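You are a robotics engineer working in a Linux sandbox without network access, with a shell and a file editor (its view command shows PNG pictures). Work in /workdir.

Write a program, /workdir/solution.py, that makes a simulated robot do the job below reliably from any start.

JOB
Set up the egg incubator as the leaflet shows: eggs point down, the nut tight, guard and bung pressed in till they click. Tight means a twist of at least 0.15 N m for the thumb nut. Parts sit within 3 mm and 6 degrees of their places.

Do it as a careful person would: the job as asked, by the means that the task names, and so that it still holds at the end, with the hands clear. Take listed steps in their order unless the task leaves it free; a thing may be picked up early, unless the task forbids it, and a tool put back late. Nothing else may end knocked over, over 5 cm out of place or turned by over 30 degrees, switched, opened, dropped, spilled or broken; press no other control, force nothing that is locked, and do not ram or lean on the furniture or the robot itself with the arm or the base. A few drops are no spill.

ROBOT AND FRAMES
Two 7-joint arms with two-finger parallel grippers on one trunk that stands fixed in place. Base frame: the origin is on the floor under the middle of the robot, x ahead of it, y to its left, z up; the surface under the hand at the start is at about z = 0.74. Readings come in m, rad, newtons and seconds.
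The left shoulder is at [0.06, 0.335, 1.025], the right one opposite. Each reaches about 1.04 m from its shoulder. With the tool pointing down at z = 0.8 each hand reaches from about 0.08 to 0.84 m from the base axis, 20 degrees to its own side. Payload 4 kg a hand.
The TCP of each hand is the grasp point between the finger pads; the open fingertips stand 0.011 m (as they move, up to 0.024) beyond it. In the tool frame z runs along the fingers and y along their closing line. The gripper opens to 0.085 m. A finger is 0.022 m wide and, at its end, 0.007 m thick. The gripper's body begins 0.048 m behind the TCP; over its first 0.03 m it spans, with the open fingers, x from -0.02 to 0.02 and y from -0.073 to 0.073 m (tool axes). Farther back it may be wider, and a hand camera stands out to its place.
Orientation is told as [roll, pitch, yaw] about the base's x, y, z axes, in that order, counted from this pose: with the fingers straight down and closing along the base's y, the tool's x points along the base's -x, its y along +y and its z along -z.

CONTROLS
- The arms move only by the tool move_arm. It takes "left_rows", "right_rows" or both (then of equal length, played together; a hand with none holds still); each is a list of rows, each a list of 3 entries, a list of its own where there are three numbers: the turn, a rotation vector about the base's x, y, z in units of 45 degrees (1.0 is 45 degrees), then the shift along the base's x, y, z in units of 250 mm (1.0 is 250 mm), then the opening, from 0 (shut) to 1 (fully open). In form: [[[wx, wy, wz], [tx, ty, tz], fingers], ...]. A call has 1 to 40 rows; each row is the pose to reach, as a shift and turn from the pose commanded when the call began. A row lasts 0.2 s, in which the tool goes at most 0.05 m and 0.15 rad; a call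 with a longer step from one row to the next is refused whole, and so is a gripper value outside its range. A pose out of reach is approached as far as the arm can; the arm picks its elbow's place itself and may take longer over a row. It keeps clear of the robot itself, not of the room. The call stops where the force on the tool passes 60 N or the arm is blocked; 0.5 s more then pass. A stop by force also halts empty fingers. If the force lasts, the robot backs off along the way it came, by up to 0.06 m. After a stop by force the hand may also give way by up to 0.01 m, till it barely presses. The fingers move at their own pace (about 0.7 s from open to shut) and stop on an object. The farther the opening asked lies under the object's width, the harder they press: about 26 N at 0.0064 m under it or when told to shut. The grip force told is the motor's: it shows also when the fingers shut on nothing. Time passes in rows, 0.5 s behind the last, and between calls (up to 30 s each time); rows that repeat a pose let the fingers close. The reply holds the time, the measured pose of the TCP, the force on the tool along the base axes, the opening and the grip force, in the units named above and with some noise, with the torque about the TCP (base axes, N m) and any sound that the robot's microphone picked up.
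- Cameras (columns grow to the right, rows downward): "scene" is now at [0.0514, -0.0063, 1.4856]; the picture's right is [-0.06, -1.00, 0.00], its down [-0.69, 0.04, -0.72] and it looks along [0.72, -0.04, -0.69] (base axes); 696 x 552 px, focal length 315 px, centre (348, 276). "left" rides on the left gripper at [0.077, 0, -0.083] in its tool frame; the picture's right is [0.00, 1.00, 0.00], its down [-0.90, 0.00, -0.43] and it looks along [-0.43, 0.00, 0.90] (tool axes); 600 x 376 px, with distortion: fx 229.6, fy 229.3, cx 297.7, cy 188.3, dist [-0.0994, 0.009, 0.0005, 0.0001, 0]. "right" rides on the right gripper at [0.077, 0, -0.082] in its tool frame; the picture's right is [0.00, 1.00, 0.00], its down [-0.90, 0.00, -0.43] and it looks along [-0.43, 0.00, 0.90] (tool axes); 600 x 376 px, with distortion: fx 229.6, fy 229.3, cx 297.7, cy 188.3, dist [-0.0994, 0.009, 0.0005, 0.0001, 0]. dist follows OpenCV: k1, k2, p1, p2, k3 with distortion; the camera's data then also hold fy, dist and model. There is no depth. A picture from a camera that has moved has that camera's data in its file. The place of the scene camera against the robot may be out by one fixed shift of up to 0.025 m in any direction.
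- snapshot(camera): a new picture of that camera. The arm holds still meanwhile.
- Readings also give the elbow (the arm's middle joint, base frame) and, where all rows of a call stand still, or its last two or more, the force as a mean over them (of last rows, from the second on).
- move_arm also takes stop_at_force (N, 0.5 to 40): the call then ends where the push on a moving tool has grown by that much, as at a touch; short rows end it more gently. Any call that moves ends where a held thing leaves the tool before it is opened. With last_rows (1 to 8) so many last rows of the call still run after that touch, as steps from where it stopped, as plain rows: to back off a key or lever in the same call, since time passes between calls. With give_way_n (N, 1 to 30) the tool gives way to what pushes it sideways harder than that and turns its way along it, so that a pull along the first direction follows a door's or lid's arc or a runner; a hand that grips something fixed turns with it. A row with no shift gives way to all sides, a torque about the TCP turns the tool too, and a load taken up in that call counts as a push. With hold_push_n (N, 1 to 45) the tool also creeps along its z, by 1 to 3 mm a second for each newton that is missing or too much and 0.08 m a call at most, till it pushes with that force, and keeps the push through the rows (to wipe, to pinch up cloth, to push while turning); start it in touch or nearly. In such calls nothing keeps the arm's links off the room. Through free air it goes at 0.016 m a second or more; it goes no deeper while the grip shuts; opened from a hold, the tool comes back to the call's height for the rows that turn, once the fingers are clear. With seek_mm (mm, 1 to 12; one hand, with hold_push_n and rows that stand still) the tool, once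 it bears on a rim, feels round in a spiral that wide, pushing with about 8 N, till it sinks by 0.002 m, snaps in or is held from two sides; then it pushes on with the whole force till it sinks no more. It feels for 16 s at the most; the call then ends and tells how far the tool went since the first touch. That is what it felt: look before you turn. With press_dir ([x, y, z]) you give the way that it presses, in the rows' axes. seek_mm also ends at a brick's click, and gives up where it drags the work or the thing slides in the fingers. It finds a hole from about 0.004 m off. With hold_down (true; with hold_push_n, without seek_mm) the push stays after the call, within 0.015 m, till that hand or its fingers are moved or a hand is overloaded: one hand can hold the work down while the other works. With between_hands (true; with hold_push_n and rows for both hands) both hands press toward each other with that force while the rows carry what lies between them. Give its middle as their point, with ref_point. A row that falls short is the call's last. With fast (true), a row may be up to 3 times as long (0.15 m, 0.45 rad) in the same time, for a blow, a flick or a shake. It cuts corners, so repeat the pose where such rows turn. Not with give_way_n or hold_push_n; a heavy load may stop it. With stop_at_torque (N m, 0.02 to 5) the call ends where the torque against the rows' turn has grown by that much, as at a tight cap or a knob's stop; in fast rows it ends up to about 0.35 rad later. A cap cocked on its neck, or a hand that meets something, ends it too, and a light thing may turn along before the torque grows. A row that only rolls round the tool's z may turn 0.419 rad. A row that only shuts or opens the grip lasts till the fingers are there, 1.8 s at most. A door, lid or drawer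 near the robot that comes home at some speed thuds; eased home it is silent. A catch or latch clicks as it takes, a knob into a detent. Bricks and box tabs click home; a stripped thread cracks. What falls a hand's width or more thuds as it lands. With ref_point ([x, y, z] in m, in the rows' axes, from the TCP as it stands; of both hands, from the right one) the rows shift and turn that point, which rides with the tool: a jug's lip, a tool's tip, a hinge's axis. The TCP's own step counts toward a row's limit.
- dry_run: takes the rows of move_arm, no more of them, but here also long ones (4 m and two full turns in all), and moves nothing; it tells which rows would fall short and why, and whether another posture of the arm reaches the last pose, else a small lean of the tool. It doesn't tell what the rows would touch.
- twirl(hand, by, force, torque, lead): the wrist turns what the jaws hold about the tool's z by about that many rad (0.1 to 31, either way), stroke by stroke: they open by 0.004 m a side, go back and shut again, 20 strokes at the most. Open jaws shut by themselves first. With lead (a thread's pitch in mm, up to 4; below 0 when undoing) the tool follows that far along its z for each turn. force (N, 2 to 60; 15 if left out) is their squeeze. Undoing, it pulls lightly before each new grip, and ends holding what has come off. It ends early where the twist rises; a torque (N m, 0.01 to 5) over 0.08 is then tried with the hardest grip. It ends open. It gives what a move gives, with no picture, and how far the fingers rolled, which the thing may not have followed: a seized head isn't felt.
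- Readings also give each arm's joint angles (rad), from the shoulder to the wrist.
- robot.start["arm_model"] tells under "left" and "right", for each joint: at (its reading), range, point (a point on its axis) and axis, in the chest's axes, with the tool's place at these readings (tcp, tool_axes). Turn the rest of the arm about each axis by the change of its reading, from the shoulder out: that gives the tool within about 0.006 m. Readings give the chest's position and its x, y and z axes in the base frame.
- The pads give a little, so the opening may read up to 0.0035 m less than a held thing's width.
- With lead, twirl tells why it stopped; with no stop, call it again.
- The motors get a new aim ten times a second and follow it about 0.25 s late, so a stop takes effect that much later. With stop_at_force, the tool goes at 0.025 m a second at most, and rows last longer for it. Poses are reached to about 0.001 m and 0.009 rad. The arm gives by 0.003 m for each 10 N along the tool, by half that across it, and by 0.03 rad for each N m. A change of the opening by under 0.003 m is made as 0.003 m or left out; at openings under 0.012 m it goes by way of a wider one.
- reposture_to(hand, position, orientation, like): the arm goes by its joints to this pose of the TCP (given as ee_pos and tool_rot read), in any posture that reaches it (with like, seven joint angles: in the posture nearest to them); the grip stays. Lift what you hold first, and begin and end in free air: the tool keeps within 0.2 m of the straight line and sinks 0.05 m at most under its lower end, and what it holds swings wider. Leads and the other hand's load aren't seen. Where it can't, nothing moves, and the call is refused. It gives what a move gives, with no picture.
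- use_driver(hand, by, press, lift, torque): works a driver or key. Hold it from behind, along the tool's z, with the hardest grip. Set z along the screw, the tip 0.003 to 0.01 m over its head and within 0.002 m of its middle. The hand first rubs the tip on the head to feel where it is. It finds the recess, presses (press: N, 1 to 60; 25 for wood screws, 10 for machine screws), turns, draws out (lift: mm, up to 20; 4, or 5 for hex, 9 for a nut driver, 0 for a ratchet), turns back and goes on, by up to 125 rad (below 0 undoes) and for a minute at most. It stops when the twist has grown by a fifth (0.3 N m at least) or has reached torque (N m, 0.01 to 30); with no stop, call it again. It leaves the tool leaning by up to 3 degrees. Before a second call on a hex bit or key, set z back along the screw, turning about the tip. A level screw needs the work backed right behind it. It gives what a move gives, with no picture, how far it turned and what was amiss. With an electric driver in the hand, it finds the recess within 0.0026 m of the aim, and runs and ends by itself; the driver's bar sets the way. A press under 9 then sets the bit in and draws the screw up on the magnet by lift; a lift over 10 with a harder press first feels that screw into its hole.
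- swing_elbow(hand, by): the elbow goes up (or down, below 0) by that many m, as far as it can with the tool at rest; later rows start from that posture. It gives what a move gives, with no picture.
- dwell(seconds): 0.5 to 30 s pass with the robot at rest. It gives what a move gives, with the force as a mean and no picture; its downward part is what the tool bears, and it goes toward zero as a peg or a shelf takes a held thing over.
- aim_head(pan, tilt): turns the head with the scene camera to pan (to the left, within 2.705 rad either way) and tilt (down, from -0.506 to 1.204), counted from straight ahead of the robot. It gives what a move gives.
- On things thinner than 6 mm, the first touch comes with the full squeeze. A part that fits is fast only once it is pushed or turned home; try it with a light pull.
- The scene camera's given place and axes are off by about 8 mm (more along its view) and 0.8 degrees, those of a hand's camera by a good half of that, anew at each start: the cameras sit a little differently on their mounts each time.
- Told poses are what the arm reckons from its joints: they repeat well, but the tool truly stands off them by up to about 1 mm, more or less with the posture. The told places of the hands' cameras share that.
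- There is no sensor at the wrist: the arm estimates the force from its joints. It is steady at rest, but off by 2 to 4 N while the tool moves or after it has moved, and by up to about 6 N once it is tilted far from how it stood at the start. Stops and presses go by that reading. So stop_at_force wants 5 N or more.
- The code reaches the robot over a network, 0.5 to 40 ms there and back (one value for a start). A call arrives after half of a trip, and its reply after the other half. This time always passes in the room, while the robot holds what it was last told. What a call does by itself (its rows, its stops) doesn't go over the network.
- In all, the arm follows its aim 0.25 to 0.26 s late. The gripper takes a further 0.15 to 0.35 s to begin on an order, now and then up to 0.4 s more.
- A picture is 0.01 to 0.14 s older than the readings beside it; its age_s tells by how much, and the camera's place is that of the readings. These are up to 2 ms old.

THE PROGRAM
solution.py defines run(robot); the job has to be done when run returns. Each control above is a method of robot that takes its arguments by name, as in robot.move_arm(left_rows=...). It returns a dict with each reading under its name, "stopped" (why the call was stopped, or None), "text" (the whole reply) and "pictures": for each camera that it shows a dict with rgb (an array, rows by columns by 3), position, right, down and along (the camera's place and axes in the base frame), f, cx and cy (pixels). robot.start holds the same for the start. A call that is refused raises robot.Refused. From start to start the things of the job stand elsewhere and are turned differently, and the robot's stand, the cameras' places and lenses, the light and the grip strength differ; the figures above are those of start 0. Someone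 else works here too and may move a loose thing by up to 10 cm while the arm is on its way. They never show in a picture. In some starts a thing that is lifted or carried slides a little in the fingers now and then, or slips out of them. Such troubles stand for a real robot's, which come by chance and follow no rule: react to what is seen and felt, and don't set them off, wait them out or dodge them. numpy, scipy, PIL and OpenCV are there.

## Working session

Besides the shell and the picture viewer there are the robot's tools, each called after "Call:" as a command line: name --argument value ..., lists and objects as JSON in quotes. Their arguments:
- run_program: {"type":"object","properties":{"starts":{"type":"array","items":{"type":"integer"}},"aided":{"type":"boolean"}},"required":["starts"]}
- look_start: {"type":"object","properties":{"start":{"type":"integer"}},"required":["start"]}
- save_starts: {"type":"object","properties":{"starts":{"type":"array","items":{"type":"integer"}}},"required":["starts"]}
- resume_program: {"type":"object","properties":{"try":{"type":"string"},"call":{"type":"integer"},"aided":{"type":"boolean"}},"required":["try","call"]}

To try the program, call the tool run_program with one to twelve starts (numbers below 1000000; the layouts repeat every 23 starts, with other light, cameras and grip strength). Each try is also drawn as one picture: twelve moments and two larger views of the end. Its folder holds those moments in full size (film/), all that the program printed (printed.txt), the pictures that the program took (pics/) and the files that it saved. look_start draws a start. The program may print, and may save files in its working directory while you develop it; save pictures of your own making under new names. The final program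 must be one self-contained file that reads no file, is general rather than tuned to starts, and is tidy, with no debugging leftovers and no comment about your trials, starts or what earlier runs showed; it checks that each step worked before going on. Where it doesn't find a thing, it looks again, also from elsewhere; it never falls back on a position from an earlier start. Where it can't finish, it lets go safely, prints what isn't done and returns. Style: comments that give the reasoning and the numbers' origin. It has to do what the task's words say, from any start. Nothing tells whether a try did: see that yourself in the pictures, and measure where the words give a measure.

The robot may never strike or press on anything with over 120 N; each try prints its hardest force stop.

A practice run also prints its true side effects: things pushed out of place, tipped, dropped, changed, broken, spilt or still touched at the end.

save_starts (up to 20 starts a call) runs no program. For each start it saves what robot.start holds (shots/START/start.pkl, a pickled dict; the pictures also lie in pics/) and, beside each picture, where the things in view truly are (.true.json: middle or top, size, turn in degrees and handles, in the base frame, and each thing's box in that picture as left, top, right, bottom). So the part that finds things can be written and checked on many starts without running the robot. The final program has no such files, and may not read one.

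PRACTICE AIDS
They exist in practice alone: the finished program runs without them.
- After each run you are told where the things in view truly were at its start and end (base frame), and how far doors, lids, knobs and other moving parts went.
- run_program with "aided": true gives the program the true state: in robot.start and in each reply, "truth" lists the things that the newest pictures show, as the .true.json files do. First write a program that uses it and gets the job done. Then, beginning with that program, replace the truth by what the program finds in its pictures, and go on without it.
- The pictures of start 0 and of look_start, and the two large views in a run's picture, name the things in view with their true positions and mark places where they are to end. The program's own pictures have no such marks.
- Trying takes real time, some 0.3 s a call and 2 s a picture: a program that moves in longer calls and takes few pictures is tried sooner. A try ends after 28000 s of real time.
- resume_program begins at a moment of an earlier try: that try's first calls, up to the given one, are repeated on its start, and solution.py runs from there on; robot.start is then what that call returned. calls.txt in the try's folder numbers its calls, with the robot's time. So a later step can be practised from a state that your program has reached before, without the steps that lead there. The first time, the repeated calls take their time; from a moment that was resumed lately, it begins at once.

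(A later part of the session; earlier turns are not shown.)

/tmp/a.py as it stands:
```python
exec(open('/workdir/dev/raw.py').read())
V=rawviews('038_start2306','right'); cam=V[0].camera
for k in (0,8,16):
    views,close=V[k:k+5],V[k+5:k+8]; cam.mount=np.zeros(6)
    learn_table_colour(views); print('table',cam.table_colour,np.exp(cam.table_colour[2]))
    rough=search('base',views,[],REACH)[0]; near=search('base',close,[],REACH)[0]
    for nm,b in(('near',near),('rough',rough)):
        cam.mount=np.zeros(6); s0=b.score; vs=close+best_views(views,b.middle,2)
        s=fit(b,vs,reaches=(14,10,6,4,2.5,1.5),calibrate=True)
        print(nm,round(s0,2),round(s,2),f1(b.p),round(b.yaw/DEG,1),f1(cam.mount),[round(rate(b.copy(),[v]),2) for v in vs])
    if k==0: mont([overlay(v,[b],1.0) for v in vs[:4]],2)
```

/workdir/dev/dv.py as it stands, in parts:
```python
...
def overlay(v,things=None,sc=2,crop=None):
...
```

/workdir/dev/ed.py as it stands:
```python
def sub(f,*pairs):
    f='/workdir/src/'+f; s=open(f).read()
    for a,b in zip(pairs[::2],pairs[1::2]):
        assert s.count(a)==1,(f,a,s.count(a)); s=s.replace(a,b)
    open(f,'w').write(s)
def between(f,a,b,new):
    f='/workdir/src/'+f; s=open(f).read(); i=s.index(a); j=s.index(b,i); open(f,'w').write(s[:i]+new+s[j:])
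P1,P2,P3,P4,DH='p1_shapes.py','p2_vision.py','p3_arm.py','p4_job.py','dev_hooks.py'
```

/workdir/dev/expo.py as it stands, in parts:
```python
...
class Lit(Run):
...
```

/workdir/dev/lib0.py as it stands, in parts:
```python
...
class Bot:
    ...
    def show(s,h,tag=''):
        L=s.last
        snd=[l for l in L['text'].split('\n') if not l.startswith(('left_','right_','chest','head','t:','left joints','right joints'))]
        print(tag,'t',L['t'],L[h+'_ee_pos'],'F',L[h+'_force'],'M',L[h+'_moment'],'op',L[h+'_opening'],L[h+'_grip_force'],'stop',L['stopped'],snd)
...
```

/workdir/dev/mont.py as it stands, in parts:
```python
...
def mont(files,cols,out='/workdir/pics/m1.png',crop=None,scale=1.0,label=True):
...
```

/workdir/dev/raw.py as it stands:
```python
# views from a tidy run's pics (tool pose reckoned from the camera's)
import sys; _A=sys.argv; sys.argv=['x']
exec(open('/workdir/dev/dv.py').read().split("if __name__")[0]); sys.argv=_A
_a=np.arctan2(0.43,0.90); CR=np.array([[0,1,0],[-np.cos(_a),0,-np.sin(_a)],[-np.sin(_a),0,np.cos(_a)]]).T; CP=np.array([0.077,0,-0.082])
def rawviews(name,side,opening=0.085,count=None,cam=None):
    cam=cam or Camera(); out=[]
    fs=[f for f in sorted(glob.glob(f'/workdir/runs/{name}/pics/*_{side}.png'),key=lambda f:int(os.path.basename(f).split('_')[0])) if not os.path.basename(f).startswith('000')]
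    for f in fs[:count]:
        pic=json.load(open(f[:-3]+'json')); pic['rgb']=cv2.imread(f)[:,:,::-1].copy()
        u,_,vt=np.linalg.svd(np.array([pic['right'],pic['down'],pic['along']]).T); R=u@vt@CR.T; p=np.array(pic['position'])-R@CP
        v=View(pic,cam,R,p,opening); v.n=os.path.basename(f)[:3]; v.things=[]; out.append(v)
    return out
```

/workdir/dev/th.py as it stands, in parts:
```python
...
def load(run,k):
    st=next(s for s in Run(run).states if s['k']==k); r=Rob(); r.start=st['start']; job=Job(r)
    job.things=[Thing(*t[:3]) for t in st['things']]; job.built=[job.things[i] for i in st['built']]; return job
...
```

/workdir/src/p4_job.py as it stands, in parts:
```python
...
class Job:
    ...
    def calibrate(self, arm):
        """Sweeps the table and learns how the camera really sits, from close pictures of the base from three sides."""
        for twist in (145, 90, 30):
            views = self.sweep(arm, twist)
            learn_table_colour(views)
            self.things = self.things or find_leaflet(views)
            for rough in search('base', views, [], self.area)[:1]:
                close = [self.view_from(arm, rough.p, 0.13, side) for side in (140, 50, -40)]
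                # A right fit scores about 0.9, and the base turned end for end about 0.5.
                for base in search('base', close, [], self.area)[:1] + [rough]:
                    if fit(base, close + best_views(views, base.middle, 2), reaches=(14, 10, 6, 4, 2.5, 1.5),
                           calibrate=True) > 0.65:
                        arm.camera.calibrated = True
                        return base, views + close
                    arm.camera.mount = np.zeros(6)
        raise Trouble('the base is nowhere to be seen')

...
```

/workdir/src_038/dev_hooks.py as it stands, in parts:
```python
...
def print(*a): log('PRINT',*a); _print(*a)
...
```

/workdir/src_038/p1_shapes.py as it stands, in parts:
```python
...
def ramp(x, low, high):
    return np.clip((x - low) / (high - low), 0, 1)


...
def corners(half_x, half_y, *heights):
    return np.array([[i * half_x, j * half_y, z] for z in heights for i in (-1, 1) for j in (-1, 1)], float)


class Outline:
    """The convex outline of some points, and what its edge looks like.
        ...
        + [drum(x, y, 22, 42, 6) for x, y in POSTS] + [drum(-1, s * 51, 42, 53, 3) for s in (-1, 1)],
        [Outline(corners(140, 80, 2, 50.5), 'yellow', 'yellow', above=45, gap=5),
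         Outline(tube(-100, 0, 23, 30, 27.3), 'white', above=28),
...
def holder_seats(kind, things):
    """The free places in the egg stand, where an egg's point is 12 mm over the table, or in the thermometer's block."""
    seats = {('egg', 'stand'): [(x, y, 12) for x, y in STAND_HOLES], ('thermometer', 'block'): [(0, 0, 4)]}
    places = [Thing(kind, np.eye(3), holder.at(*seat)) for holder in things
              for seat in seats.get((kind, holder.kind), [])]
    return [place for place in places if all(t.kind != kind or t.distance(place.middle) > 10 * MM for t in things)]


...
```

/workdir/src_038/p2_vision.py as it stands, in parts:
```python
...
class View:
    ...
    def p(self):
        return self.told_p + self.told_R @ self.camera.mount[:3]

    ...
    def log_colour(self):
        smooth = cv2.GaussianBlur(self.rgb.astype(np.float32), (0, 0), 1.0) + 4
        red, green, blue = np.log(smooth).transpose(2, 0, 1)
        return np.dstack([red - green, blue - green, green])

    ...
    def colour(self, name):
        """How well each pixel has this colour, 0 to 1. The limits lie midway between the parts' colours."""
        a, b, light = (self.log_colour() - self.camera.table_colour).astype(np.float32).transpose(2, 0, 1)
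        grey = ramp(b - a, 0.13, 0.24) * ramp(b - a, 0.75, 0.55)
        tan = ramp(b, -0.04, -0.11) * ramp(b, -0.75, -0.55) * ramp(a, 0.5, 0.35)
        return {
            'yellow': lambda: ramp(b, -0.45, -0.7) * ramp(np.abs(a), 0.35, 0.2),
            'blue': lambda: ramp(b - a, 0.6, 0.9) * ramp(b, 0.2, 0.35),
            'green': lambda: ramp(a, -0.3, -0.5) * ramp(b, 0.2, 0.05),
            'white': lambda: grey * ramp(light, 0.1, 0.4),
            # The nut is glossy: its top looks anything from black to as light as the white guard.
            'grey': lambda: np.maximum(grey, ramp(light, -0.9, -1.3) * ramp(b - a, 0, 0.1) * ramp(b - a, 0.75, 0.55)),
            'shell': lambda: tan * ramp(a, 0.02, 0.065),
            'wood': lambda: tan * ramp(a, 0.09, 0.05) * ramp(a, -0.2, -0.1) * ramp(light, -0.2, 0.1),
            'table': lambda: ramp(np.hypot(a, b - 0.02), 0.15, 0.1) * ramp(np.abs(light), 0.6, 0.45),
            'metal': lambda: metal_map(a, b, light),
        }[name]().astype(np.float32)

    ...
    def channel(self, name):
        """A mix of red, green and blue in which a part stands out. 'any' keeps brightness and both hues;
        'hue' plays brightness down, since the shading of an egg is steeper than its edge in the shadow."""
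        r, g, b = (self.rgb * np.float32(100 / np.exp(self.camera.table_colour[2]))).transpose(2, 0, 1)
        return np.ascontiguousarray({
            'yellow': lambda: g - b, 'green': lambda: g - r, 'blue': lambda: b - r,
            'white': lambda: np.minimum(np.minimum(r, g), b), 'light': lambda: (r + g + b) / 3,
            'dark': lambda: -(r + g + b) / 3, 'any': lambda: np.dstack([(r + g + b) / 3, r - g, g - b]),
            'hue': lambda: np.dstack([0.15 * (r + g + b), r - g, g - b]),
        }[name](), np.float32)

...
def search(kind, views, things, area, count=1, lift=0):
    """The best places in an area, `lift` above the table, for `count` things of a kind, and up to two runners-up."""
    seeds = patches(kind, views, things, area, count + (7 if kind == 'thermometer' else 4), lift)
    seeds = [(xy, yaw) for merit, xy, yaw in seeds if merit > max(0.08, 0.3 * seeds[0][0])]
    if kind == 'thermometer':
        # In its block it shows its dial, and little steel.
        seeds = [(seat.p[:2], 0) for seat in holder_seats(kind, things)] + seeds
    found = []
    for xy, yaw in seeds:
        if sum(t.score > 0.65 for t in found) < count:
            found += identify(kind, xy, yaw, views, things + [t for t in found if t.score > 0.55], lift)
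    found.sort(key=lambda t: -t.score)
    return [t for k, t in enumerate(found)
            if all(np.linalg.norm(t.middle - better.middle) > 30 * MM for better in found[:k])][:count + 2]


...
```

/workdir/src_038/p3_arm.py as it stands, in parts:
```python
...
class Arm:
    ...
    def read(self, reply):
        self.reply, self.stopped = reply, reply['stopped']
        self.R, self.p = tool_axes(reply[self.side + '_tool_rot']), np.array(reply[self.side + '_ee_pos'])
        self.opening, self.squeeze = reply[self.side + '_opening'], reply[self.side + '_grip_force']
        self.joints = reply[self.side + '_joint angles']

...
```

View /workdir/pics/m1.png

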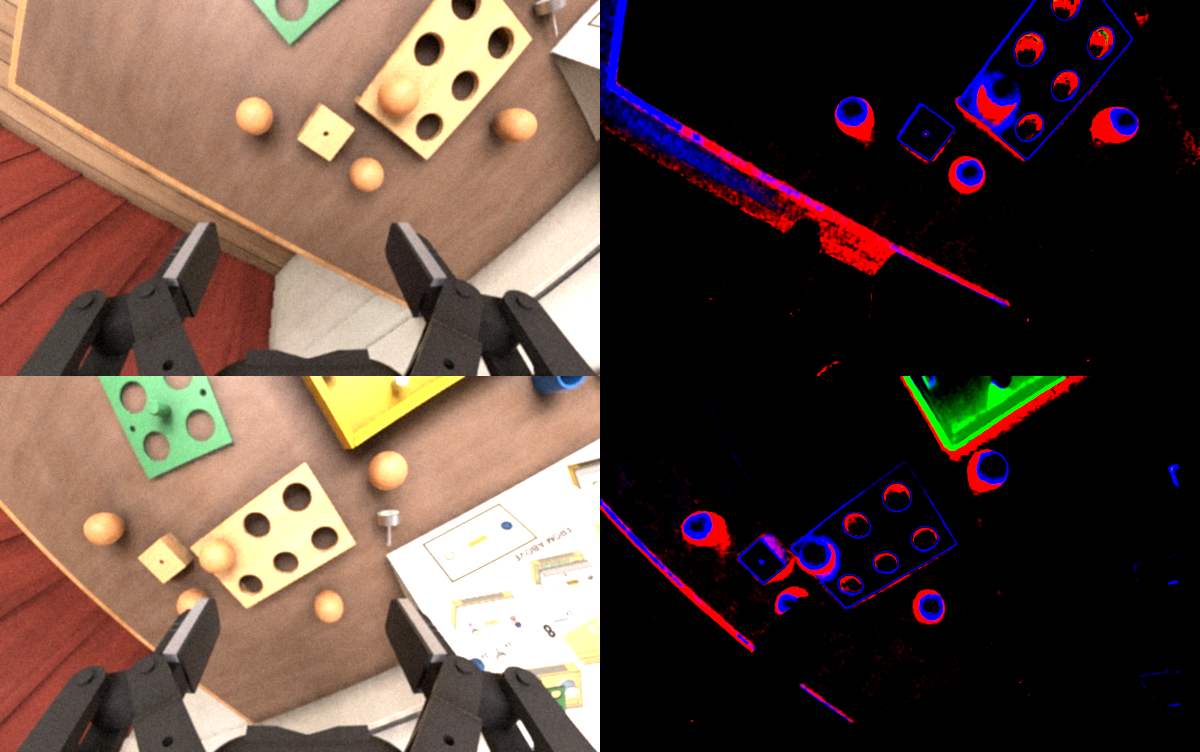

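```bash
cd /workdir && python3 - <<'E'
exec(open('dev/ed.py').read())
sub(P2,
"""        grey = ramp(b - a, 0.13, 0.24) * ramp(b - a, 0.75, 0.55)
""","""        # A bright camera burns out red and then green, which may then be up to half as high again as they show.
        burnt = 0.4 * ramp(cv2.GaussianBlur(self.rgb, (0, 0), 1.0), 243, 251)
        most_a, least_b = a + burnt[..., 0], b - burnt[..., 1]
        grey = ramp(b - a, 0.13, 0.24) * ramp(b - a, 0.75, 0.55)
""",
"""ramp(b, -0.45, -0.7) * ramp(np.abs(a), 0.35, 0.2),""","""ramp(least_b, -0.45, -0.7) * ramp(a, 0.35, 0.2) * ramp(most_a, -0.35, -0.2),""",
"tan * ramp(a, 0.02, 0.065)","tan * ramp(most_a, 0.02, 0.065)",
"ramp(a, 0.09, 0.05) * ramp(a, -0.2, -0.1)","ramp(a, 0.09, 0.05) * ramp(most_a, -0.2, -0.1)",
"""    if kind == 'thermometer':
        # In its block it shows its dial, and little steel.
        seeds = [(seat.p[:2], 0) for seat in holder_seats(kind, things)] + seeds
""","""    # In its block the thermometer shows little steel, and in a bright picture an egg has the colour of its stand.
    seats = [(seat.p[:2], 0) for seat in holder_seats(kind, things)]
    seeds = seats + seeds if kind == 'thermometer' else seeds + seats
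""")
E
python3 dev/expo.py src G155 sr '035*' | cut -c1-80 | sed 's/score //g; s/under //g'; python3 /tmp/a.py
```

```text
src G155 6 runs
calib           n 12 0.70 0.74 0.84 0.65:  0  d 0.2 1.2  x 1.5
calibflip       n 12 max 0.51 over 0.65: 0
false_block     n  1 max 0.09 over 0.35: 0
false_egg       n  7 max 0.39 over 0.60: 0
false_guard     n  3 max 0.14 over 0.60: 0
false_stand     n 10 max 0.16 over 0.30: 0
false_thermometer n  4 max 0.23 over 0.64: 0
h_base          n 68 0.52 0.66 0.76 0.35:  0  d 0.5 2.4  x 0.0
h_bung          n  6 0.77 0.78 0.82 0.42:  0  d 0.2 0.3  x 0.0
h_cover         n 37 0.52 0.55 0.67 0.30:  0  d 0.1 0.4  x 0.0
h_guard         n  6 0.49 0.56 0.73 0.42:  0  d 0.2 0.4  x 0.0
h_nut           n  6 0.81 0.82 0.86 0.45:  0  d 0.1 0.1  x 0.0
h_plate         n118 0.51 0.62 0.75 0.42:  0  d 0.1 0.4  x 0.0
h_pot           n 12 0.44 0.51 0.76 0.42:  0  d 0.1 0.1  x 0.0
i_bung          n  6 0.66 0.69 0.74 0.42:  0  d 0.0 0.1  x 1.0
i_cover         n  6 0.64 0.65 0.68 0.30:  0  d 0.0 0.1  x 0.3
i_egg           n 37 0.72 0.82 0.87 0.42:  0  d 0.3 2.5  x 6.2
i_guard         n  6 0.65 0.65 0.72 0.42:  0  d 0.4 0.7  x 0.9
i_nut           n 12 0.75 0.85 0.89 0.45:  0  d 0.2 0.7  x 0.8
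i_plate         n  6 0.67 0.67 0.70 0.42:  0  d 0.2 0.2  x 0.7
i_pot           n  6 0.56 0.61 0.80 0.42:  0  d 0.1 0.2  x 1.2
i_thermometer   n  6 0.51 0.52 0.56 0.46:  0  d 0.1 0.4  x 0.5
leaflet         n  6 0.97 0.98 0.99 0.42:  0  d 0.0 0.0  x 0.0
s_block         n  6 0.00 0.00 0.78 0.35:  2  d 0.1 0.2  x 0.0
s_bung          n  6 0.66 0.73 0.82 0.60:  0  d 0.0 0.2  x 0.0
s_cover         n  6 0.67 0.70 0.76 0.48:  0  d 0.1 0.4  x 0.0
s_egg           n 36 0.60 0.74 0.83 0.60:  1  d 0.1 0.9  x 0.0
s_guard         n  6 0.64 0.64 0.69 0.60:  0  d 0.1 0.3  x 0.0
s_nut           n  6 0.82 0.82 0.84 0.63:  0  d 0.0 0.0  x 0.0
s_plate         n  6 0.68 0.68 0.71 0.60:  0  d 0.0 0.0  x 0.0
s_pot           n  6 0.68 0.73 0.81 0.60:  0  d 0.0 0.2  x 0.0
s_stand         n  6 0.00 0.25 0.52 0.30:  1  d 0.3 0.8  x 0.0
s_thermometer   n  6 0.66 0.68 0.74 0.64:  0  d 0.7 1.4  x 0.0
t_block         n  1 0.88 0.88 0.88 0.35:  0  d 0.0 0.0  x 0.0
t_bung          n 18 0.72 0.74 0.81 0.42:  0  d 0.2 0.6  x 0.0
t_cover         n 21 0.51 0.55 0.68 0.30:  0  d 0.1 0.3  x 0.0
t_egg           n118 0.41 0.73 0.87 0.42:  1  d 0.2 1.5  x 0.0
t_guard         n 18 0.45 0.56 0.78 0.42:  0  d 0.4 0.9  x 0.0
t_nut           n 18 0.70 0.76 0.84 0.45:  0  d 0.1 0.6  x 0.0
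t_plate         n 19 0.64 0.66 0.72 0.42:  0  d 0.1 0.3  x 0.0
t_pot           n 18 0.21 0.41 0.81 0.42:  2  d 0.3 1.0  x 0.0
t_stand         n  1 0.71 0.71 0.71 0.30:  0  d 0.2 0.2  x 0.0
t_thermometer   n 30 0.61 0.63 0.75 0.46:  0  d 0.2 7.0  x 0.0
table [ 0.22454283 -0.1658748   4.9250755 ] 137.69974
near 0.44 0.76 (540.8,8.5,740.0) -88.9 (-3.0,4.7,0.9,7.7,-2.8,-3.5) [np.float64(0.78), np.float64(0.71), np.float64(0.74), np.float64(0.79)]
rough 0.83 0.76 (540.8,8.5,740.0) -88.9 (-3.0,4.7,1.0,7.9,-2.8,-3.5) [np.float64(0.79), np.float64(0.71), np.float64(0.74), np.float64(0.79)]
table [ 0.2259546  -0.16491464  4.904023  ] 134.83115
near 0.41 0.79 (540.7,8.6,740.0) -88.9 (-3.2,4.4,0.9,6.7,-2.3,-2.3) [np.float64(0.82), np.float64(0.77), np.float64(0.75), np.float64(0.72), np.float64(0.88)]
rough 0.74 0.79 (540.7,8.6,740.0) -88.9 (-3.2,4.4,0.9,6.7,-2.3,-2.3) [np.float64(0.82), np.float64(0.77), np.float64(0.75), np.float64(0.72), np.float64(0.88)]
table [ 0.18669242 -0.12876815  5.0667553 ] 158.65869
near 0.4 0.75 (540.8,8.6,740.0) -88.9 (-2.5,4.2,1.0,5.6,-4.6,-3.1) [np.float64(0.81), np.float64(0.75), np.float64(0.75), np.float64(0.72), np.float64(0.47)]
rough 0.58 0.75 (540.8,8.6,740.0) -88.9 (-2.5,4.2,1.0,5.6,-4.6,-3.1) [np.float64(0.81), np.float64(0.75), np.float64(0.75), np.float64(0.72), np.float64(0.47)]
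```

```bash
cd /workdir && python3 - <<'E'
import pickle
R=pickle.load(open('/tmp/expo_src_G155_sr.pkl','rb'))
for x in R:
    if (x[0] in('s_block','s_stand') and x[3]<.4) or (x[0][:2] in('t_','h_') and x[3]<.48) or (x[0]=='h_base' and x[4]>1.3) or (x[0]=='i_egg' and x[5]>3.5): print(x[:3],[round(float(y),2) for y in x[3:]])
E
cat > dev/ev.py <<'E'
# ev.py SRC mode cols scale run:n[:colour]...
import sys; B=sys.argv[1:]; sys.argv=['x',B[0],B[1],'s']
exec(open('/workdir/dev/expo.py').read().split("if __name__=='__main__':\n    names")[0])
ims=[]; rs={}
for a in B[4:]:
    name,n,*c=a.split(':'); r=rs.setdefault(name,None) or Lit(name); rs[name]=r; v=r(int(n))
    if c and c[0]=='raw': ims.append(overlay(v,[],float(B[3])))
    elif c: ims.append(cv2.resize((np.dstack([v.colour(k) for k in (c*3)[:3]])*255).astype(np.uint8),None,fx=float(B[3]),fy=float(B[3])))
    else: ims.append(overlay(v,None,float(B[3])))
mont(ims,int(B[2]))
E
```

```text
('t_guard', '035_start135', 61) [0.45, 0.74, 0.0]
('t_egg', '035_start135', 219) [0.41, 1.51, 0.0]
('i_egg', '035_start135', 238) [0.92, 1.18, 6.0]
('t_pot', '035_start136', 41) [0.26, 0.37, 0.0]
('t_pot', '035_start136', 45) [0.47, 0.34, 0.0]
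('s_block', '035_start138', 0) [0.0, 0.0, 0.0]
('h_base', '035_start138', 99) [0.84, 1.37, 0.0]
('s_stand', '035_start139', 0) [0.0, 0.0, 0.0]
('s_block', '035_start139', 0) [0.0, 0.0, 0.0]
('t_pot', '035_start139', 40) [0.21, 0.19, 0.0]
('h_pot', '035_start139', 71) [0.44, 0.11, 0.0]
('i_egg', '035_start139', 206) [0.8, 2.51, 6.15]
('i_egg', '035_start139', 230) [0.72, 0.77, 3.66]
('h_base', '035_start140', 107) [0.68, 1.95, 0.0]
('h_base', '035_start140', 127) [0.83, 2.34, 0.0]
('h_base', '035_start140', 129) [0.84, 2.43, 0.0]
('i_egg', '035_start140', 255) [0.9, 1.63, 5.79]
('i_egg', '035_start140', 279) [0.83, 1.69, 5.89]
```

```bash
cd /workdir && python3 dev/ev.py src G155 3 0.75 035_start139:40 035_start139:40:blue 035_start136:41 035_start140:127 035_start139:206 035_start140:255 035_start139:6:raw 035_start139:6:wood:yellow:shell 035_start135:61
```

```text
(no output)
```

View /workdir/pics/m1.png

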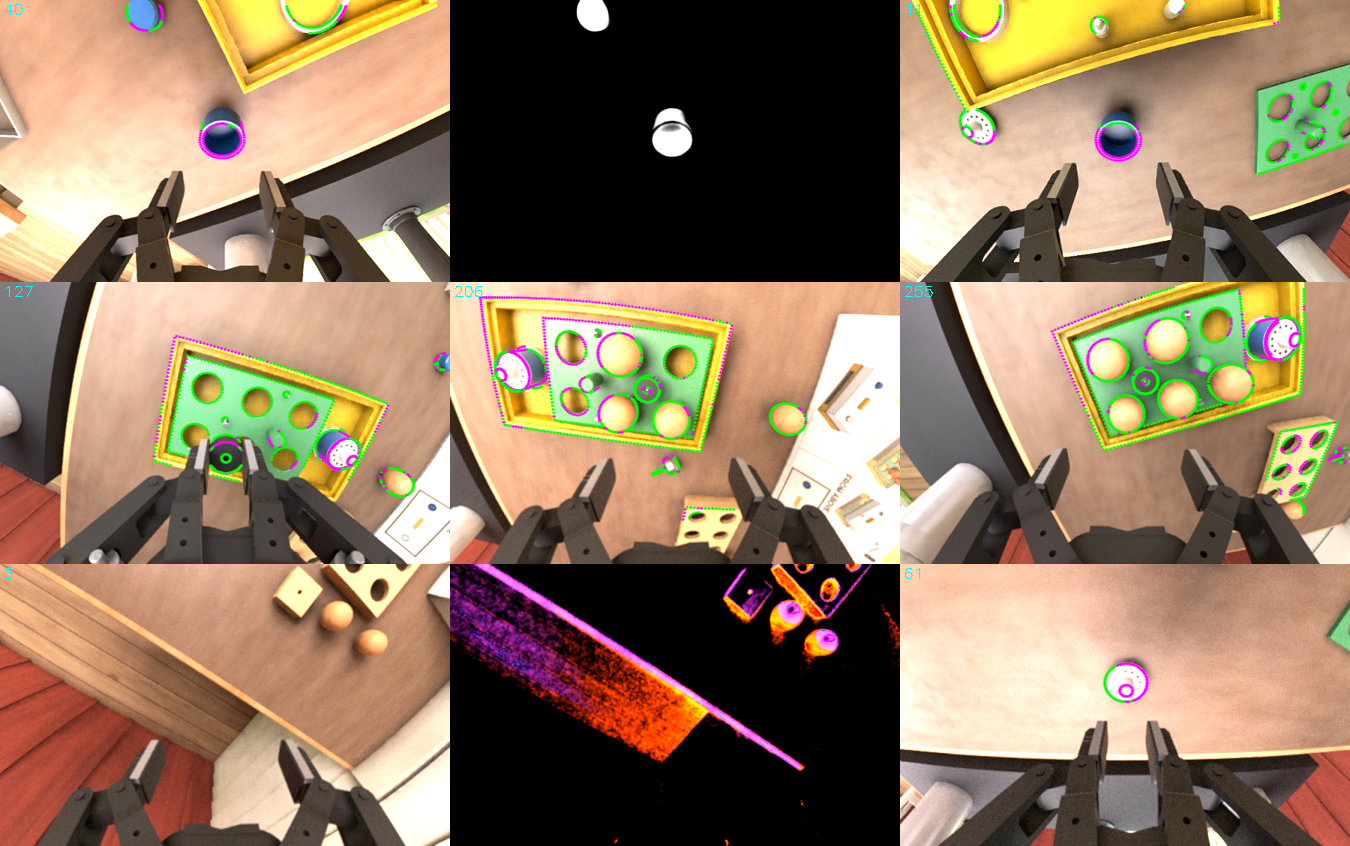

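```bash
cd /workdir && cat > /tmp/c.py <<'E'
import sys; sys.argv=['x','src','G155','s']
exec(open('/workdir/dev/expo.py').read().split("if __name__=='__main__':\n    names")[0])
for L in (Lit,Run):
    r=L('035_start139'); v=r(6); lc=v.log_colour()-v.camera.table_colour
    print(v.camera.table_colour,[(v.rgb[y-2:y+3,x-2:x+3].reshape(-1,3).mean(0).round(),lc[y-2:y+3,x-2:x+3].reshape(-1,3).mean(0).round(2)) for x,y in((385,45),(400,55),(490,30))])
E
python3 /tmp/c.py
```

```text
[ 0.3064561  -0.24232766  5.0235167 ] [(array([255., 255., 192.]), array([-0.31, -0.03,  0.53], dtype=float32)), (array([255., 255., 184.]), array([-0.31, -0.08,  0.53], dtype=float32)), (array([255., 255., 199.]), array([-0.3 , -0.  ,  0.53], dtype=float32))]
[ 0.30341846 -0.2382881   4.702512  ] [(array([254., 196., 137.]), array([-0.05, -0.11,  0.6 ], dtype=float32)), (array([251., 192., 131.]), array([-0.04, -0.13,  0.57], dtype=float32)), (array([254., 201., 142.]), array([-0.07, -0.1 ,  0.61], dtype=float32))]
```

```bash
cd /workdir && python3 - <<'E'
exec(open('dev/ed.py').read())
sub(P2,
"""        burnt = 0.4 * ramp(cv2.GaussianBlur(self.rgb, (0, 0), 1.0), 243, 251)
        most_a, least_b = a + burnt[..., 0], b - burnt[..., 1]
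""","""        red, green, blue = cv2.GaussianBlur(self.rgb.astype(np.float32), (0, 0), 1.0).transpose(2, 0, 1)
        most_a, least_b = a + 0.4 * ramp(red, 243, 251), b - 0.4 * ramp(green, 243, 251) * ramp(blue, 230, 210)
""",
"tan = ramp(b, -0.04, -0.11)","tan = ramp(least_b, -0.04, -0.11)")
E
rm -rf src_a; cp -r src src_a
sed -i "s/Outline(corners(140, 80, 2, 50.5), 'yellow', 'yellow'/Outline(corners(140, 80, 2, 50.5), 'rim', 'yellow'/" src_a/p1_shapes.py
sed -i "s/'yellow': lambda: g - b, /'yellow': lambda: g - b, 'rim': lambda: g - 0.55 * b, /" src_a/p2_vision.py
for s in src src_a; do python3 dev/expo.py $s G155 sr '035*' | cut -c1-80 | sed 's/score //g; s/under //g' | grep -E "runs|calib|base|stand|block|egg|leaf"; done
```

```text
src G155 6 runs
calib           n 12 0.66 0.71 0.80 0.65:  0  d 0.4 1.3  x 2.1
calibflip       n 12 max 0.49 over 0.65: 0
false_egg       n  7 max 0.35 over 0.60: 0
false_stand     n  3 max 0.16 over 0.30: 0
h_base          n 68 0.52 0.64 0.74 0.35:  0  d 0.5 2.4  x 0.0
i_egg           n 37 0.72 0.81 0.88 0.42:  0  d 0.3 1.8  x 5.9
leaflet         n  6 0.97 0.98 0.99 0.42:  0  d 0.0 0.0  x 0.0
s_block         n  6 0.73 0.76 0.84 0.35:  0  d 0.1 0.2  x 0.0
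s_egg           n 36 0.60 0.74 0.84 0.60:  1  d 0.1 0.8  x 0.0
s_stand         n  6 0.54 0.55 0.62 0.30:  0  d 0.3 0.7  x 0.0
t_block         n  1 0.88 0.88 0.88 0.35:  0  d 0.0 0.0  x 0.0
t_egg           n118 0.41 0.73 0.87 0.42:  1  d 0.2 1.6  x 0.0
t_stand         n  1 0.71 0.71 0.71 0.30:  0  d 0.2 0.2  x 0.0
src_a G155 6 runs
calib           n 12 0.77 0.83 0.87 0.65:  0  d 0.2 1.2  x 0.8
calibflip       n 12 max 0.52 over 0.65: 0
false_egg       n  7 max 0.35 over 0.60: 0
false_stand     n  3 max 0.16 over 0.30: 0
h_base          n 68 0.50 0.65 0.78 0.35:  0  d 0.2 1.3  x 0.0
i_egg           n 37 0.72 0.81 0.88 0.42:  0  d 0.3 1.8  x 5.9
leaflet         n  6 0.97 0.98 0.99 0.42:  0  d 0.0 0.0  x 0.0
s_block         n  6 0.73 0.76 0.84 0.35:  0  d 0.1 0.2  x 0.0
s_egg           n 36 0.60 0.74 0.84 0.60:  1  d 0.1 0.8  x 0.0
s_stand         n  6 0.54 0.55 0.62 0.30:  0  d 0.3 0.7  x 0.0
t_block         n  1 0.88 0.88 0.88 0.35:  0  d 0.0 0.0  x 0.0
t_egg           n118 0.41 0.73 0.87 0.42:  1  d 0.2 1.6  x 0.0
t_stand         n  1 0.71 0.71 0.71 0.30:  0  d 0.2 0.2  x 0.0
```

```bash
cd /workdir && for s in src src_a; do python3 dev/expo.py $s orig sr '035*' | cut -c1-80 | sed 's/score //g; s/under //g' | grep -E "runs|calib|base|stand|block|egg|leaf"; done
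```

```text
src orig 6 runs
calib           n 12 0.81 0.84 0.89 0.65:  0  d 0.1 1.2  x 0.0
calibflip       n 12 max 0.53 over 0.65: 0
false_egg       n  1 max 0.27 over 0.60: 0
false_stand     n  1 max 0.16 over 0.30: 0
h_base          n 68 0.53 0.68 0.81 0.35:  0  d 0.0 0.1  x 0.0
i_egg           n 37 0.78 0.83 0.90 0.42:  0  d 0.1 1.2  x 3.7
leaflet         n  6 1.00 1.00 1.00 0.42:  0  d 0.0 0.0  x 0.0
s_block         n  6 0.84 0.85 0.87 0.35:  0  d 0.0 0.0  x 0.0
s_egg           n 36 0.66 0.75 0.85 0.60:  0  d 0.0 0.9  x 0.0
s_stand         n  6 0.59 0.59 0.67 0.30:  0  d 0.0 0.0  x 0.0
t_block         n  1 0.88 0.88 0.88 0.35:  0  d 0.0 0.0  x 0.0
t_egg           n118 0.41 0.73 0.89 0.42:  1  d 0.1 1.0  x 0.0
t_stand         n  1 0.73 0.73 0.73 0.30:  0  d 0.1 0.1  x 0.0
src_a orig 6 runs
calib           n 12 0.82 0.85 0.89 0.65:  0  d 0.1 1.2  x 0.2
calibflip       n 12 max 0.53 over 0.65: 0
false_egg       n  1 max 0.27 over 0.60: 0
false_stand     n  1 max 0.16 over 0.30: 0
h_base          n 68 0.52 0.68 0.80 0.35:  0  d 0.1 0.4  x 0.0
i_egg           n 37 0.78 0.83 0.90 0.42:  0  d 0.1 1.2  x 3.7
leaflet         n  6 1.00 1.00 1.00 0.42:  0  d 0.0 0.0  x 0.0
s_block         n  6 0.84 0.85 0.87 0.35:  0  d 0.0 0.0  x 0.0
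s_egg           n 36 0.66 0.75 0.85 0.60:  0  d 0.0 0.9  x 0.0
s_stand         n  6 0.59 0.59 0.67 0.30:  0  d 0.0 0.0  x 0.0
t_block         n  1 0.88 0.88 0.88 0.35:  0  d 0.0 0.0  x 0.0
t_egg           n118 0.41 0.73 0.89 0.42:  1  d 0.1 1.0  x 0.0
t_stand         n  1 0.73 0.73 0.73 0.30:  0  d 0.1 0.1  x 0.0
```

```bash
cd /workdir && python3 - <<'E'
exec(open('dev/ed.py').read())
sub(P1,"Outline(corners(140, 80, 2, 50.5), 'yellow', 'yellow'","Outline(corners(140, 80, 2, 50.5), 'rim', 'yellow'")
sub(P2,
"""        'hue' plays brightness down, since the shading of an egg is steeper than its edge in the shadow.\"\"\"
""","""        'hue' plays brightness down, since the shading of an egg is steeper than its edge in the shadow;
        'rim' plays it up, since glare can bleach the base's yellow rim.\"\"\"
""",
"""            'yellow': lambda: g - b, 'green'""","""            'yellow': lambda: g - b, 'rim': lambda: g - 0.55 * b, 'green'""")
sub(P4,"""        for twist in (145, 90, 30):
""","""        # A right fit scores 0.75 to 0.9, and the base turned end for end about 0.5. A poorer one does in the end.
        for twist, least in ((145, 0.65), (90, 0.6), (30, 0.55)):
""","""                # A right fit scores about 0.9, and the base turned end for end about 0.5.
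""","","calibrate=True) > 0.65:","calibrate=True) > least:")
E
./build.sh dev; awk 'length>120{print FILENAME": "FNR}' src/p*.py; grep -n -A22 "def colour(self" src/p2_vision.py
```

```text
2065 solution.py
87:    def colour(self, name):
88-        """How well each pixel has this colour, 0 to 1. The limits lie midway between the parts' colours."""
89-        a, b, light = (self.log_colour() - self.camera.table_colour).astype(np.float32).transpose(2, 0, 1)
90-        # A bright camera burns out red and then green, which may then be up to half as high again as they show.
91-        red, green, blue = cv2.GaussianBlur(self.rgb.astype(np.float32), (0, 0), 1.0).transpose(2, 0, 1)
92-        most_a, least_b = a + 0.4 * ramp(red, 243, 251), b - 0.4 * ramp(green, 243, 251) * ramp(blue, 230, 210)
93-        grey = ramp(b - a, 0.13, 0.24) * ramp(b - a, 0.75, 0.55)
94-        tan = ramp(least_b, -0.04, -0.11) * ramp(b, -0.75, -0.55) * ramp(a, 0.5, 0.35)
95-        return {
96-            'yellow': lambda: ramp(least_b, -0.45, -0.7) * ramp(a, 0.35, 0.2) * ramp(most_a, -0.35, -0.2),
97-            'blue': lambda: ramp(b - a, 0.6, 0.9) * ramp(b, 0.2, 0.35),
98-            'green': lambda: ramp(a, -0.3, -0.5) * ramp(b, 0.2, 0.05),
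99-            'white': lambda: grey * ramp(light, 0.1, 0.4),
100-            # The nut is glossy: its top looks anything from black to as light as the white guard.
101-            'grey': lambda: np.maximum(grey, ramp(light, -0.9, -1.3) * ramp(b - a, 0, 0.1) * ramp(b - a, 0.75, 0.55)),
102-            'shell': lambda: tan * ramp(most_a, 0.02, 0.065),
103-            'wood': lambda: tan * ramp(a, 0.09, 0.05) * ramp(most_a, -0.2, -0.1) * ramp(light, -0.2, 0.1),
104-            'table': lambda: ramp(np.hypot(a, b - 0.02), 0.15, 0.1) * ramp(np.abs(light), 0.6, 0.45),
105-            'metal': lambda: metal_map(a, b, light),
106-        }[name]().astype(np.float32)
107-
108-    @functools.lru_cache(16)
109-    def channel(self, name):
```

Call:
run_program --starts '[515,632,2306,696,609,539]'

```text
start 515: the program ran to its end; ended at 1186 s after 583 calls; force stops 0; side effects: none; picture: runs/049_start515/film.png
truly, at the start (base frame, m): incubator base middle [0.675, -0.109, 0.772], turned -169.0 degrees; water pot middle [0.456, 0.01, 0.758], turned 73.0 degrees; egg plate middle [0.508, -0.365, 0.757], turned 14.0 degrees; hatching egg middle [0.668, -0.309, 0.768], turned -168.0 degrees; hatching egg middle [0.792, -0.375, 0.78], turned -90.0 degrees; hatching egg middle [0.767, -0.509, 0.768], turned 100.0 degrees; hatching egg middle [0.81, -0.228, 0.759], turned 3.0 degrees; hatching egg middle [0.665, -0.593, 0.768], turned -74.0 degrees; hatching egg middle [0.761, -0.587, 0.768], turned 109.0 degrees; incubator cover middle [0.705, 0.257, 0.784], turned 173.0 degrees; thermometer middle [0.609, -0.519, 0.755], turned -117.0 degrees; pot guard middle [0.377, -0.02, 0.752], turned 112.0 degrees; thumb nut middle [0.593, 0.031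, 0.751], turned -131.0 degrees; filler bung middle [0.533, 0.086, 0.75], turned 93.0 degrees; egg stand middle [0.76, -0.375, 0.755], turned -90.0 degrees; thermometer block middle [0.69, -0.525, 0.755], turned -90.0 degrees
truly, at the end (base frame, m): incubator base middle [0.675, -0.109, 0.772], turned -169.0 degrees; water pot middle [0.774, -0.09, 0.78], turned -36.0 degrees; egg plate middle [0.647, -0.115, 0.799], turned -169.0 degrees; hatching egg middle [0.701, -0.072, 0.798], turned -154.0 degrees; hatching egg middle [0.714, -0.134, 0.798], turned -109.0 degrees; hatching egg middle [0.592, -0.158, 0.798], turned -141.0 degrees; hatching egg middle [0.653, -0.146, 0.798], turned 86.0 degrees; hatching egg middle [0.64, -0.084, 0.798], turned -49.0 degrees; hatching egg middle [0.58, -0.096, 0.798], turned 134.0 degrees; incubator cover middle [0.676, -0.108, 0.826], turned -169.0 degrees; thermometer middle [0.583, -0.126, 0.839], turned -170.0 degrees; pot guard middle [0.774, -0.09, 0.804], turned 3.0 degrees; thumb nut middle [0.616, -0.121, 0.799], turned -29.0 degrees; filler bung middle [0.774, -0.089, 0.854], turned 109.0 degrees; thermometer block middle [0.69, -0.525, 0.755], turned -90.0 degrees
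Setback: the egg is not where it was.
Setback: the egg slipped out of the fingers.
Setback: the bung is not where it was.
done sim 1182 cpu 93 real 1345

start 632: the program ran to its end; ended at 790 s after 356 calls; force stops 0; side effects: none; picture: runs/049_start632/film.png
truly, at the start (base frame, m): incubator base middle [0.51, -0.037, 0.772], turned 5.0 degrees; water pot middle [0.714, 0.081, 0.758], turned 5.0 degrees; egg plate middle [0.437, -0.272, 0.757], turned 54.0 degrees; hatching egg middle [0.71, -0.415, 0.768], turned -159.0 degrees; hatching egg middle [0.791, -0.295, 0.768], turned 56.0 degrees; hatching egg middle [0.808, -0.374, 0.768], turned -172.0 degrees; hatching egg middle [0.629, -0.201, 0.768], turned 33.0 degrees; hatching egg middle [0.704, -0.04, 0.768], turned -92.0 degrees; hatching egg middle [0.615, -0.322, 0.768], turned -104.0 degrees; incubator cover middle [0.474, 0.409, 0.784], turned -113.0 degrees; thermometer middle [0.765, -0.104, 0.755], turned -50.0 degrees; pot guard middle [0.669, 0.164, 0.752], turned -104.0 degrees; thumb nut middle [0.518, 0.109, 0.751], turned -51.0 degrees; filler bung middle [0.775, 0.164, 0.75], turned -176.0 degrees; egg stand middle [0.71, -0.275, 0.755], turned -90.0 degrees; thermometer block middle [0.64, -0.425, 0.755], turned -90.0 degrees
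truly, at the end (base frame, m): incubator base middle [0.51, -0.037, 0.772], turned 5.0 degrees; water pot middle [0.411, -0.046, 0.78], turned -140.0 degrees; egg plate middle [0.54, -0.034, 0.799], turned 5.0 degrees; hatching egg middle [0.537, -0.002, 0.798], turned 90.0 degrees; hatching egg middle [0.599, 0.003, 0.798], turned 106.0 degrees; hatching egg middle [0.476, -0.007, 0.798], turned 166.0 degrees; hatching egg middle [0.605, -0.06, 0.798], turned 8.0 degrees; hatching egg middle [0.481, -0.071, 0.798], turned -102.0 degrees; hatching egg middle [0.543, -0.066, 0.798], turned -25.0 degrees; incubator cover middle [0.511, -0.037, 0.826], turned 5.0 degrees; thermometer middle [0.606, -0.029, 0.839], turned -144.0 degrees; pot guard middle [0.411, -0.046, 0.804], turned -69.0 degrees; thumb nut middle [0.571, -0.032, 0.799], turned 171.0 degrees; filler bung middle [0.411, -0.045, 0.854], turned 84.0 degrees; thermometer block middle [0.64, -0.425, 0.755], turned -90.0 degrees
done sim 786 cpu 70 real 906

start 2306: the program ran to its end; ended at 816 s after 376 calls; force stops 0; side effects: none; picture: runs/049_start2306/film.png
truly, at the start (base frame, m): incubator base middle [0.54, 0.008, 0.772], turned -89.0 degrees; water pot middle [0.354, 0.115, 0.758], turned 156.0 degrees; egg plate middle [0.387, -0.279, 0.757], turned 171.0 degrees; hatching egg middle [0.752, 0.021, 0.768], turned 51.0 degrees; hatching egg middle [0.546, -0.443, 0.768], turned 19.0 degrees; hatching egg middle [0.641, -0.486, 0.768], turned 94.0 degrees; hatching egg middle [0.727, -0.152, 0.768], turned 85.0 degrees; hatching egg middle [0.82, -0.351, 0.768], turned 131.0 degrees; hatching egg middle [0.731, -0.056, 0.768], turned 123.0 degrees; incubator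 cover middle [0.532, 0.401, 0.784], turned -57.0 degrees; thermometer middle [0.599, -0.292, 0.755], turned -168.0 degrees; pot guard middle [0.683, 0.15, 0.752], turned -101.0 degrees; thumb nut middle [0.669, 0.212, 0.751], turned 170.0 degrees; filler bung middle [0.726, 0.247, 0.75], turned -42.0 degrees; egg stand middle [0.71, -0.275, 0.755], turned -90.0 degrees; thermometer block middle [0.64, -0.425, 0.755], turned -90.0 degrees
truly, at the end (base frame, m): incubator base middle [0.54, 0.008, 0.772], turned -89.0 degrees; water pot middle [0.538, 0.107, 0.78], turned -83.0 degrees; egg plate middle [0.541, -0.022, 0.799], turned -89.0 degrees; hatching egg middle [0.571, 0.04, 0.798], turned -38.0 degrees; hatching egg middle [0.509, -0.023, 0.798], turned 124.0 degrees; hatching egg middle [0.573, -0.022, 0.798], turned -157.0 degrees; hatching egg middle [0.507, 0.039, 0.798], turned 86.0 degrees; hatching egg middle [0.574, -0.084, 0.798], turned -93.0 degrees; hatching egg middle [0.51, -0.085, 0.798], turned 157.0 degrees; incubator cover middle [0.539, 0.009, 0.826], turned -89.0 degrees; thermometer middle [0.54, -0.086, 0.839], turned -158.0 degrees; pot guard middle [0.538, 0.107, 0.804], turned 96.0 degrees; thumb nut middle [0.541, -0.053, 0.799], turned 168.0 degrees; filler bung middle [0.537, 0.108, 0.854], turned 90.0 degrees; thermometer block middle [0.64, -0.425, 0.755], turned -90.0 degrees
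Setback: the cover slipped out of the fingers.
Setback: the cover slipped out of the fingers.
done sim 812 cpu 69 real 887

start 696: the program ran to its end; ended at 758 s after 340 calls; force stops 0; side effects: none; picture: runs/049_start696/film.png
truly, at the start (base frame, m): incubator base middle [0.54, 0.008, 0.772], turned -89.0 degrees; water pot middle [0.354, 0.115, 0.758], turned 156.0 degrees; egg plate middle [0.387, -0.279, 0.757], turned 171.0 degrees; hatching egg middle [0.752, 0.021, 0.768], turned 51.0 degrees; hatching egg middle [0.546, -0.443, 0.768], turned 19.0 degrees; hatching egg middle [0.641, -0.486, 0.768], turned 94.0 degrees; hatching egg middle [0.727, -0.152, 0.768], turned 85.0 degrees; hatching egg middle [0.82, -0.351, 0.768], turned 131.0 degrees; hatching egg middle [0.731, -0.056, 0.768], turned 123.0 degrees; incubator cover middle [0.532, 0.401, 0.784], turned -57.0 degrees; thermometer middle [0.599, -0.292, 0.755], turned -168.0 degrees; pot guard middle [0.683, 0.15, 0.752], turned -101.0 degrees; thumb nut middle [0.669, 0.212, 0.751], turned 170.0 degrees; filler bung middle [0.726, 0.247, 0.75], turned -42.0 degrees; egg stand middle [0.71, -0.275, 0.755], turned -90.0 degrees; thermometer block middle [0.64, -0.425, 0.755], turned -90.0 degrees
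truly, at the end (base frame, m): incubator base middle [0.54, 0.008, 0.772], turned -89.0 degrees; water pot middle [0.539, 0.107, 0.78], turned -82.0 degrees; egg plate middle [0.541, -0.022, 0.799], turned -89.0 degrees; hatching egg middle [0.507, 0.039, 0.798], turned 22.0 degrees; hatching egg middle [0.509, -0.023, 0.798], turned 124.0 degrees; hatching egg middle [0.573, -0.022, 0.798], turned -161.0 degrees; hatching egg middle [0.571, 0.04, 0.798], turned 85.0 degrees; hatching egg middle [0.51, -0.085, 0.798], turned 178.0 degrees; hatching egg middle [0.574, -0.084, 0.798], turned 34.0 degrees; incubator cover middle [0.54, 0.007, 0.826], turned -89.0 degrees; thermometer middle [0.542, -0.087, 0.839], turned -149.0 degrees; pot guard middle [0.539, 0.107, 0.804], turned 95.0 degrees; thumb nut middle [0.541, -0.053, 0.799], turned 143.0 degrees; filler bung middle [0.539, 0.107, 0.854], turned 79.0 degrees; thermometer block middle [0.64, -0.425, 0.755], turned -90.0 degrees
done sim 754 cpu 62 real 883

start 609: the program ran to its end; ended at 851 s after 374 calls; force stops 0; side effects: none; picture: runs/049_start609/film.png
truly, at the start (base frame, m): incubator base middle [0.51, -0.037, 0.772], turned 5.0 degrees; water pot middle [0.714, 0.081, 0.758], turned 5.0 degrees; egg plate middle [0.437, -0.272, 0.757], turned 54.0 degrees; hatching egg middle [0.71, -0.415, 0.768], turned -159.0 degrees; hatching egg middle [0.791, -0.295, 0.768], turned 56.0 degrees; hatching egg middle [0.808, -0.374, 0.768], turned -172.0 degrees; hatching egg middle [0.629, -0.201, 0.768], turned 33.0 degrees; hatching egg middle [0.704, -0.04, 0.768], turned -92.0 degrees; hatching egg middle [0.615, -0.322, 0.768], turned -104.0 degrees; incubator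 cover middle [0.474, 0.409, 0.784], turned -113.0 degrees; thermometer middle [0.765, -0.104, 0.755], turned -50.0 degrees; pot guard middle [0.669, 0.164, 0.752], turned -104.0 degrees; thumb nut middle [0.518, 0.109, 0.751], turned -51.0 degrees; filler bung middle [0.775, 0.164, 0.75], turned -176.0 degrees; egg stand middle [0.71, -0.275, 0.755], turned -90.0 degrees; thermometer block middle [0.64, -0.425, 0.755], turned -90.0 degrees
truly, at the end (base frame, m): incubator base middle [0.51, -0.037, 0.772], turned 5.0 degrees; water pot middle [0.411, -0.046, 0.78], turned -140.0 degrees; egg plate middle [0.54, -0.035, 0.799], turned 5.0 degrees; hatching egg middle [0.605, -0.061, 0.798], turned 131.0 degrees; hatching egg middle [0.599, 0.003, 0.798], turned 107.0 degrees; hatching egg middle [0.475, -0.009, 0.798], turned 162.0 degrees; hatching egg middle [0.481, -0.072, 0.798], turned 38.0 degrees; hatching egg middle [0.537, -0.003, 0.798], turned 4.0 degrees; hatching egg middle [0.543, -0.067, 0.798], turned -99.0 degrees; incubator cover middle [0.511, -0.037, 0.826], turned 5.0 degrees; thermometer middle [0.605, -0.03, 0.839], turned -147.0 degrees; pot guard middle [0.411, -0.046, 0.804], turned 21.0 degrees; thumb nut middle [0.571, -0.032, 0.799], turned 112.0 degrees; filler bung middle [0.411, -0.045, 0.854], turned 84.0 degrees; thermometer block middle [0.64, -0.425, 0.755], turned -90.0 degrees
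Setback: the nut is not between the fingers.
done sim 846 cpu 79 real 948

start 539: the program ran to its end; ended at 789 s after 353 calls; force stops 0; side effects: none; picture: runs/049_start539/film.png
truly, at the start (base frame, m): incubator base middle [0.509, -0.101, 0.772], turned 168.0 degrees; water pot middle [0.474, 0.064, 0.758], turned -134.0 degrees; egg plate middle [0.473, -0.562, 0.757], turned -99.0 degrees; hatching egg middle [0.549, -0.269, 0.768], turned -65.0 degrees; hatching egg middle [0.661, -0.299, 0.768], turned 29.0 degrees; hatching egg middle [0.45, -0.379, 0.768], turned -153.0 degrees; hatching egg middle [0.772, -0.328, 0.768], turned -151.0 degrees; hatching egg middle [0.746, -0.191, 0.768], turned -87.0 degrees; hatching egg middle [0.548, -0.356, 0.768], turned -14.0 degrees; incubator cover middle [0.591, 0.29, 0.784], turned 51.0 degrees; thermometer middle [0.874, -0.557, 0.755], turned -149.0 degrees; pot guard middle [0.59, 0.064, 0.752], turned -113.0 degrees; thumb nut middle [0.703, 0.017, 0.751], turned -132.0 degrees; filler bung middle [0.681, 0.105, 0.75], turned -170.0 degrees; egg stand middle [0.733, -0.442, 0.755], turned -90.0 degrees; thermometer block middle [0.64, -0.575, 0.755], turned -90.0 degrees
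truly, at the end (base frame, m): incubator base middle [0.509, -0.102, 0.772], turned 168.0 degrees; water pot middle [0.606, -0.122, 0.78], turned 138.0 degrees; egg plate middle [0.48, -0.095, 0.799], turned 168.0 degrees; hatching egg middle [0.473, -0.126, 0.798], turned -62.0 degrees; hatching egg middle [0.486, -0.064, 0.798], turned -162.0 degrees; hatching egg middle [0.426, -0.05, 0.798], turned 135.0 degrees; hatching egg middle [0.533, -0.139, 0.798], turned -88.0 degrees; hatching egg middle [0.412, -0.113, 0.798], turned 171.0 degrees; hatching egg middle [0.547, -0.077, 0.798], turned 78.0 degrees; incubator cover middle [0.508, -0.102, 0.826], turned 168.0 degrees; thermometer middle [0.415, -0.081, 0.839], turned -148.0 degrees; pot guard middle [0.606, -0.122, 0.804], turned -95.0 degrees; thumb nut middle [0.449, -0.089, 0.799], turned -75.0 degrees; filler bung middle [0.606, -0.123, 0.854], turned 89.0 degrees; thermometer block middle [0.64, -0.575, 0.755], turned -90.0 degrees; cage block middle [0.52, 0.875, 0.755], turned -90.0 degrees
Setback: the plate is not between the fingers.
done sim 785 cpu 68 real 831
```

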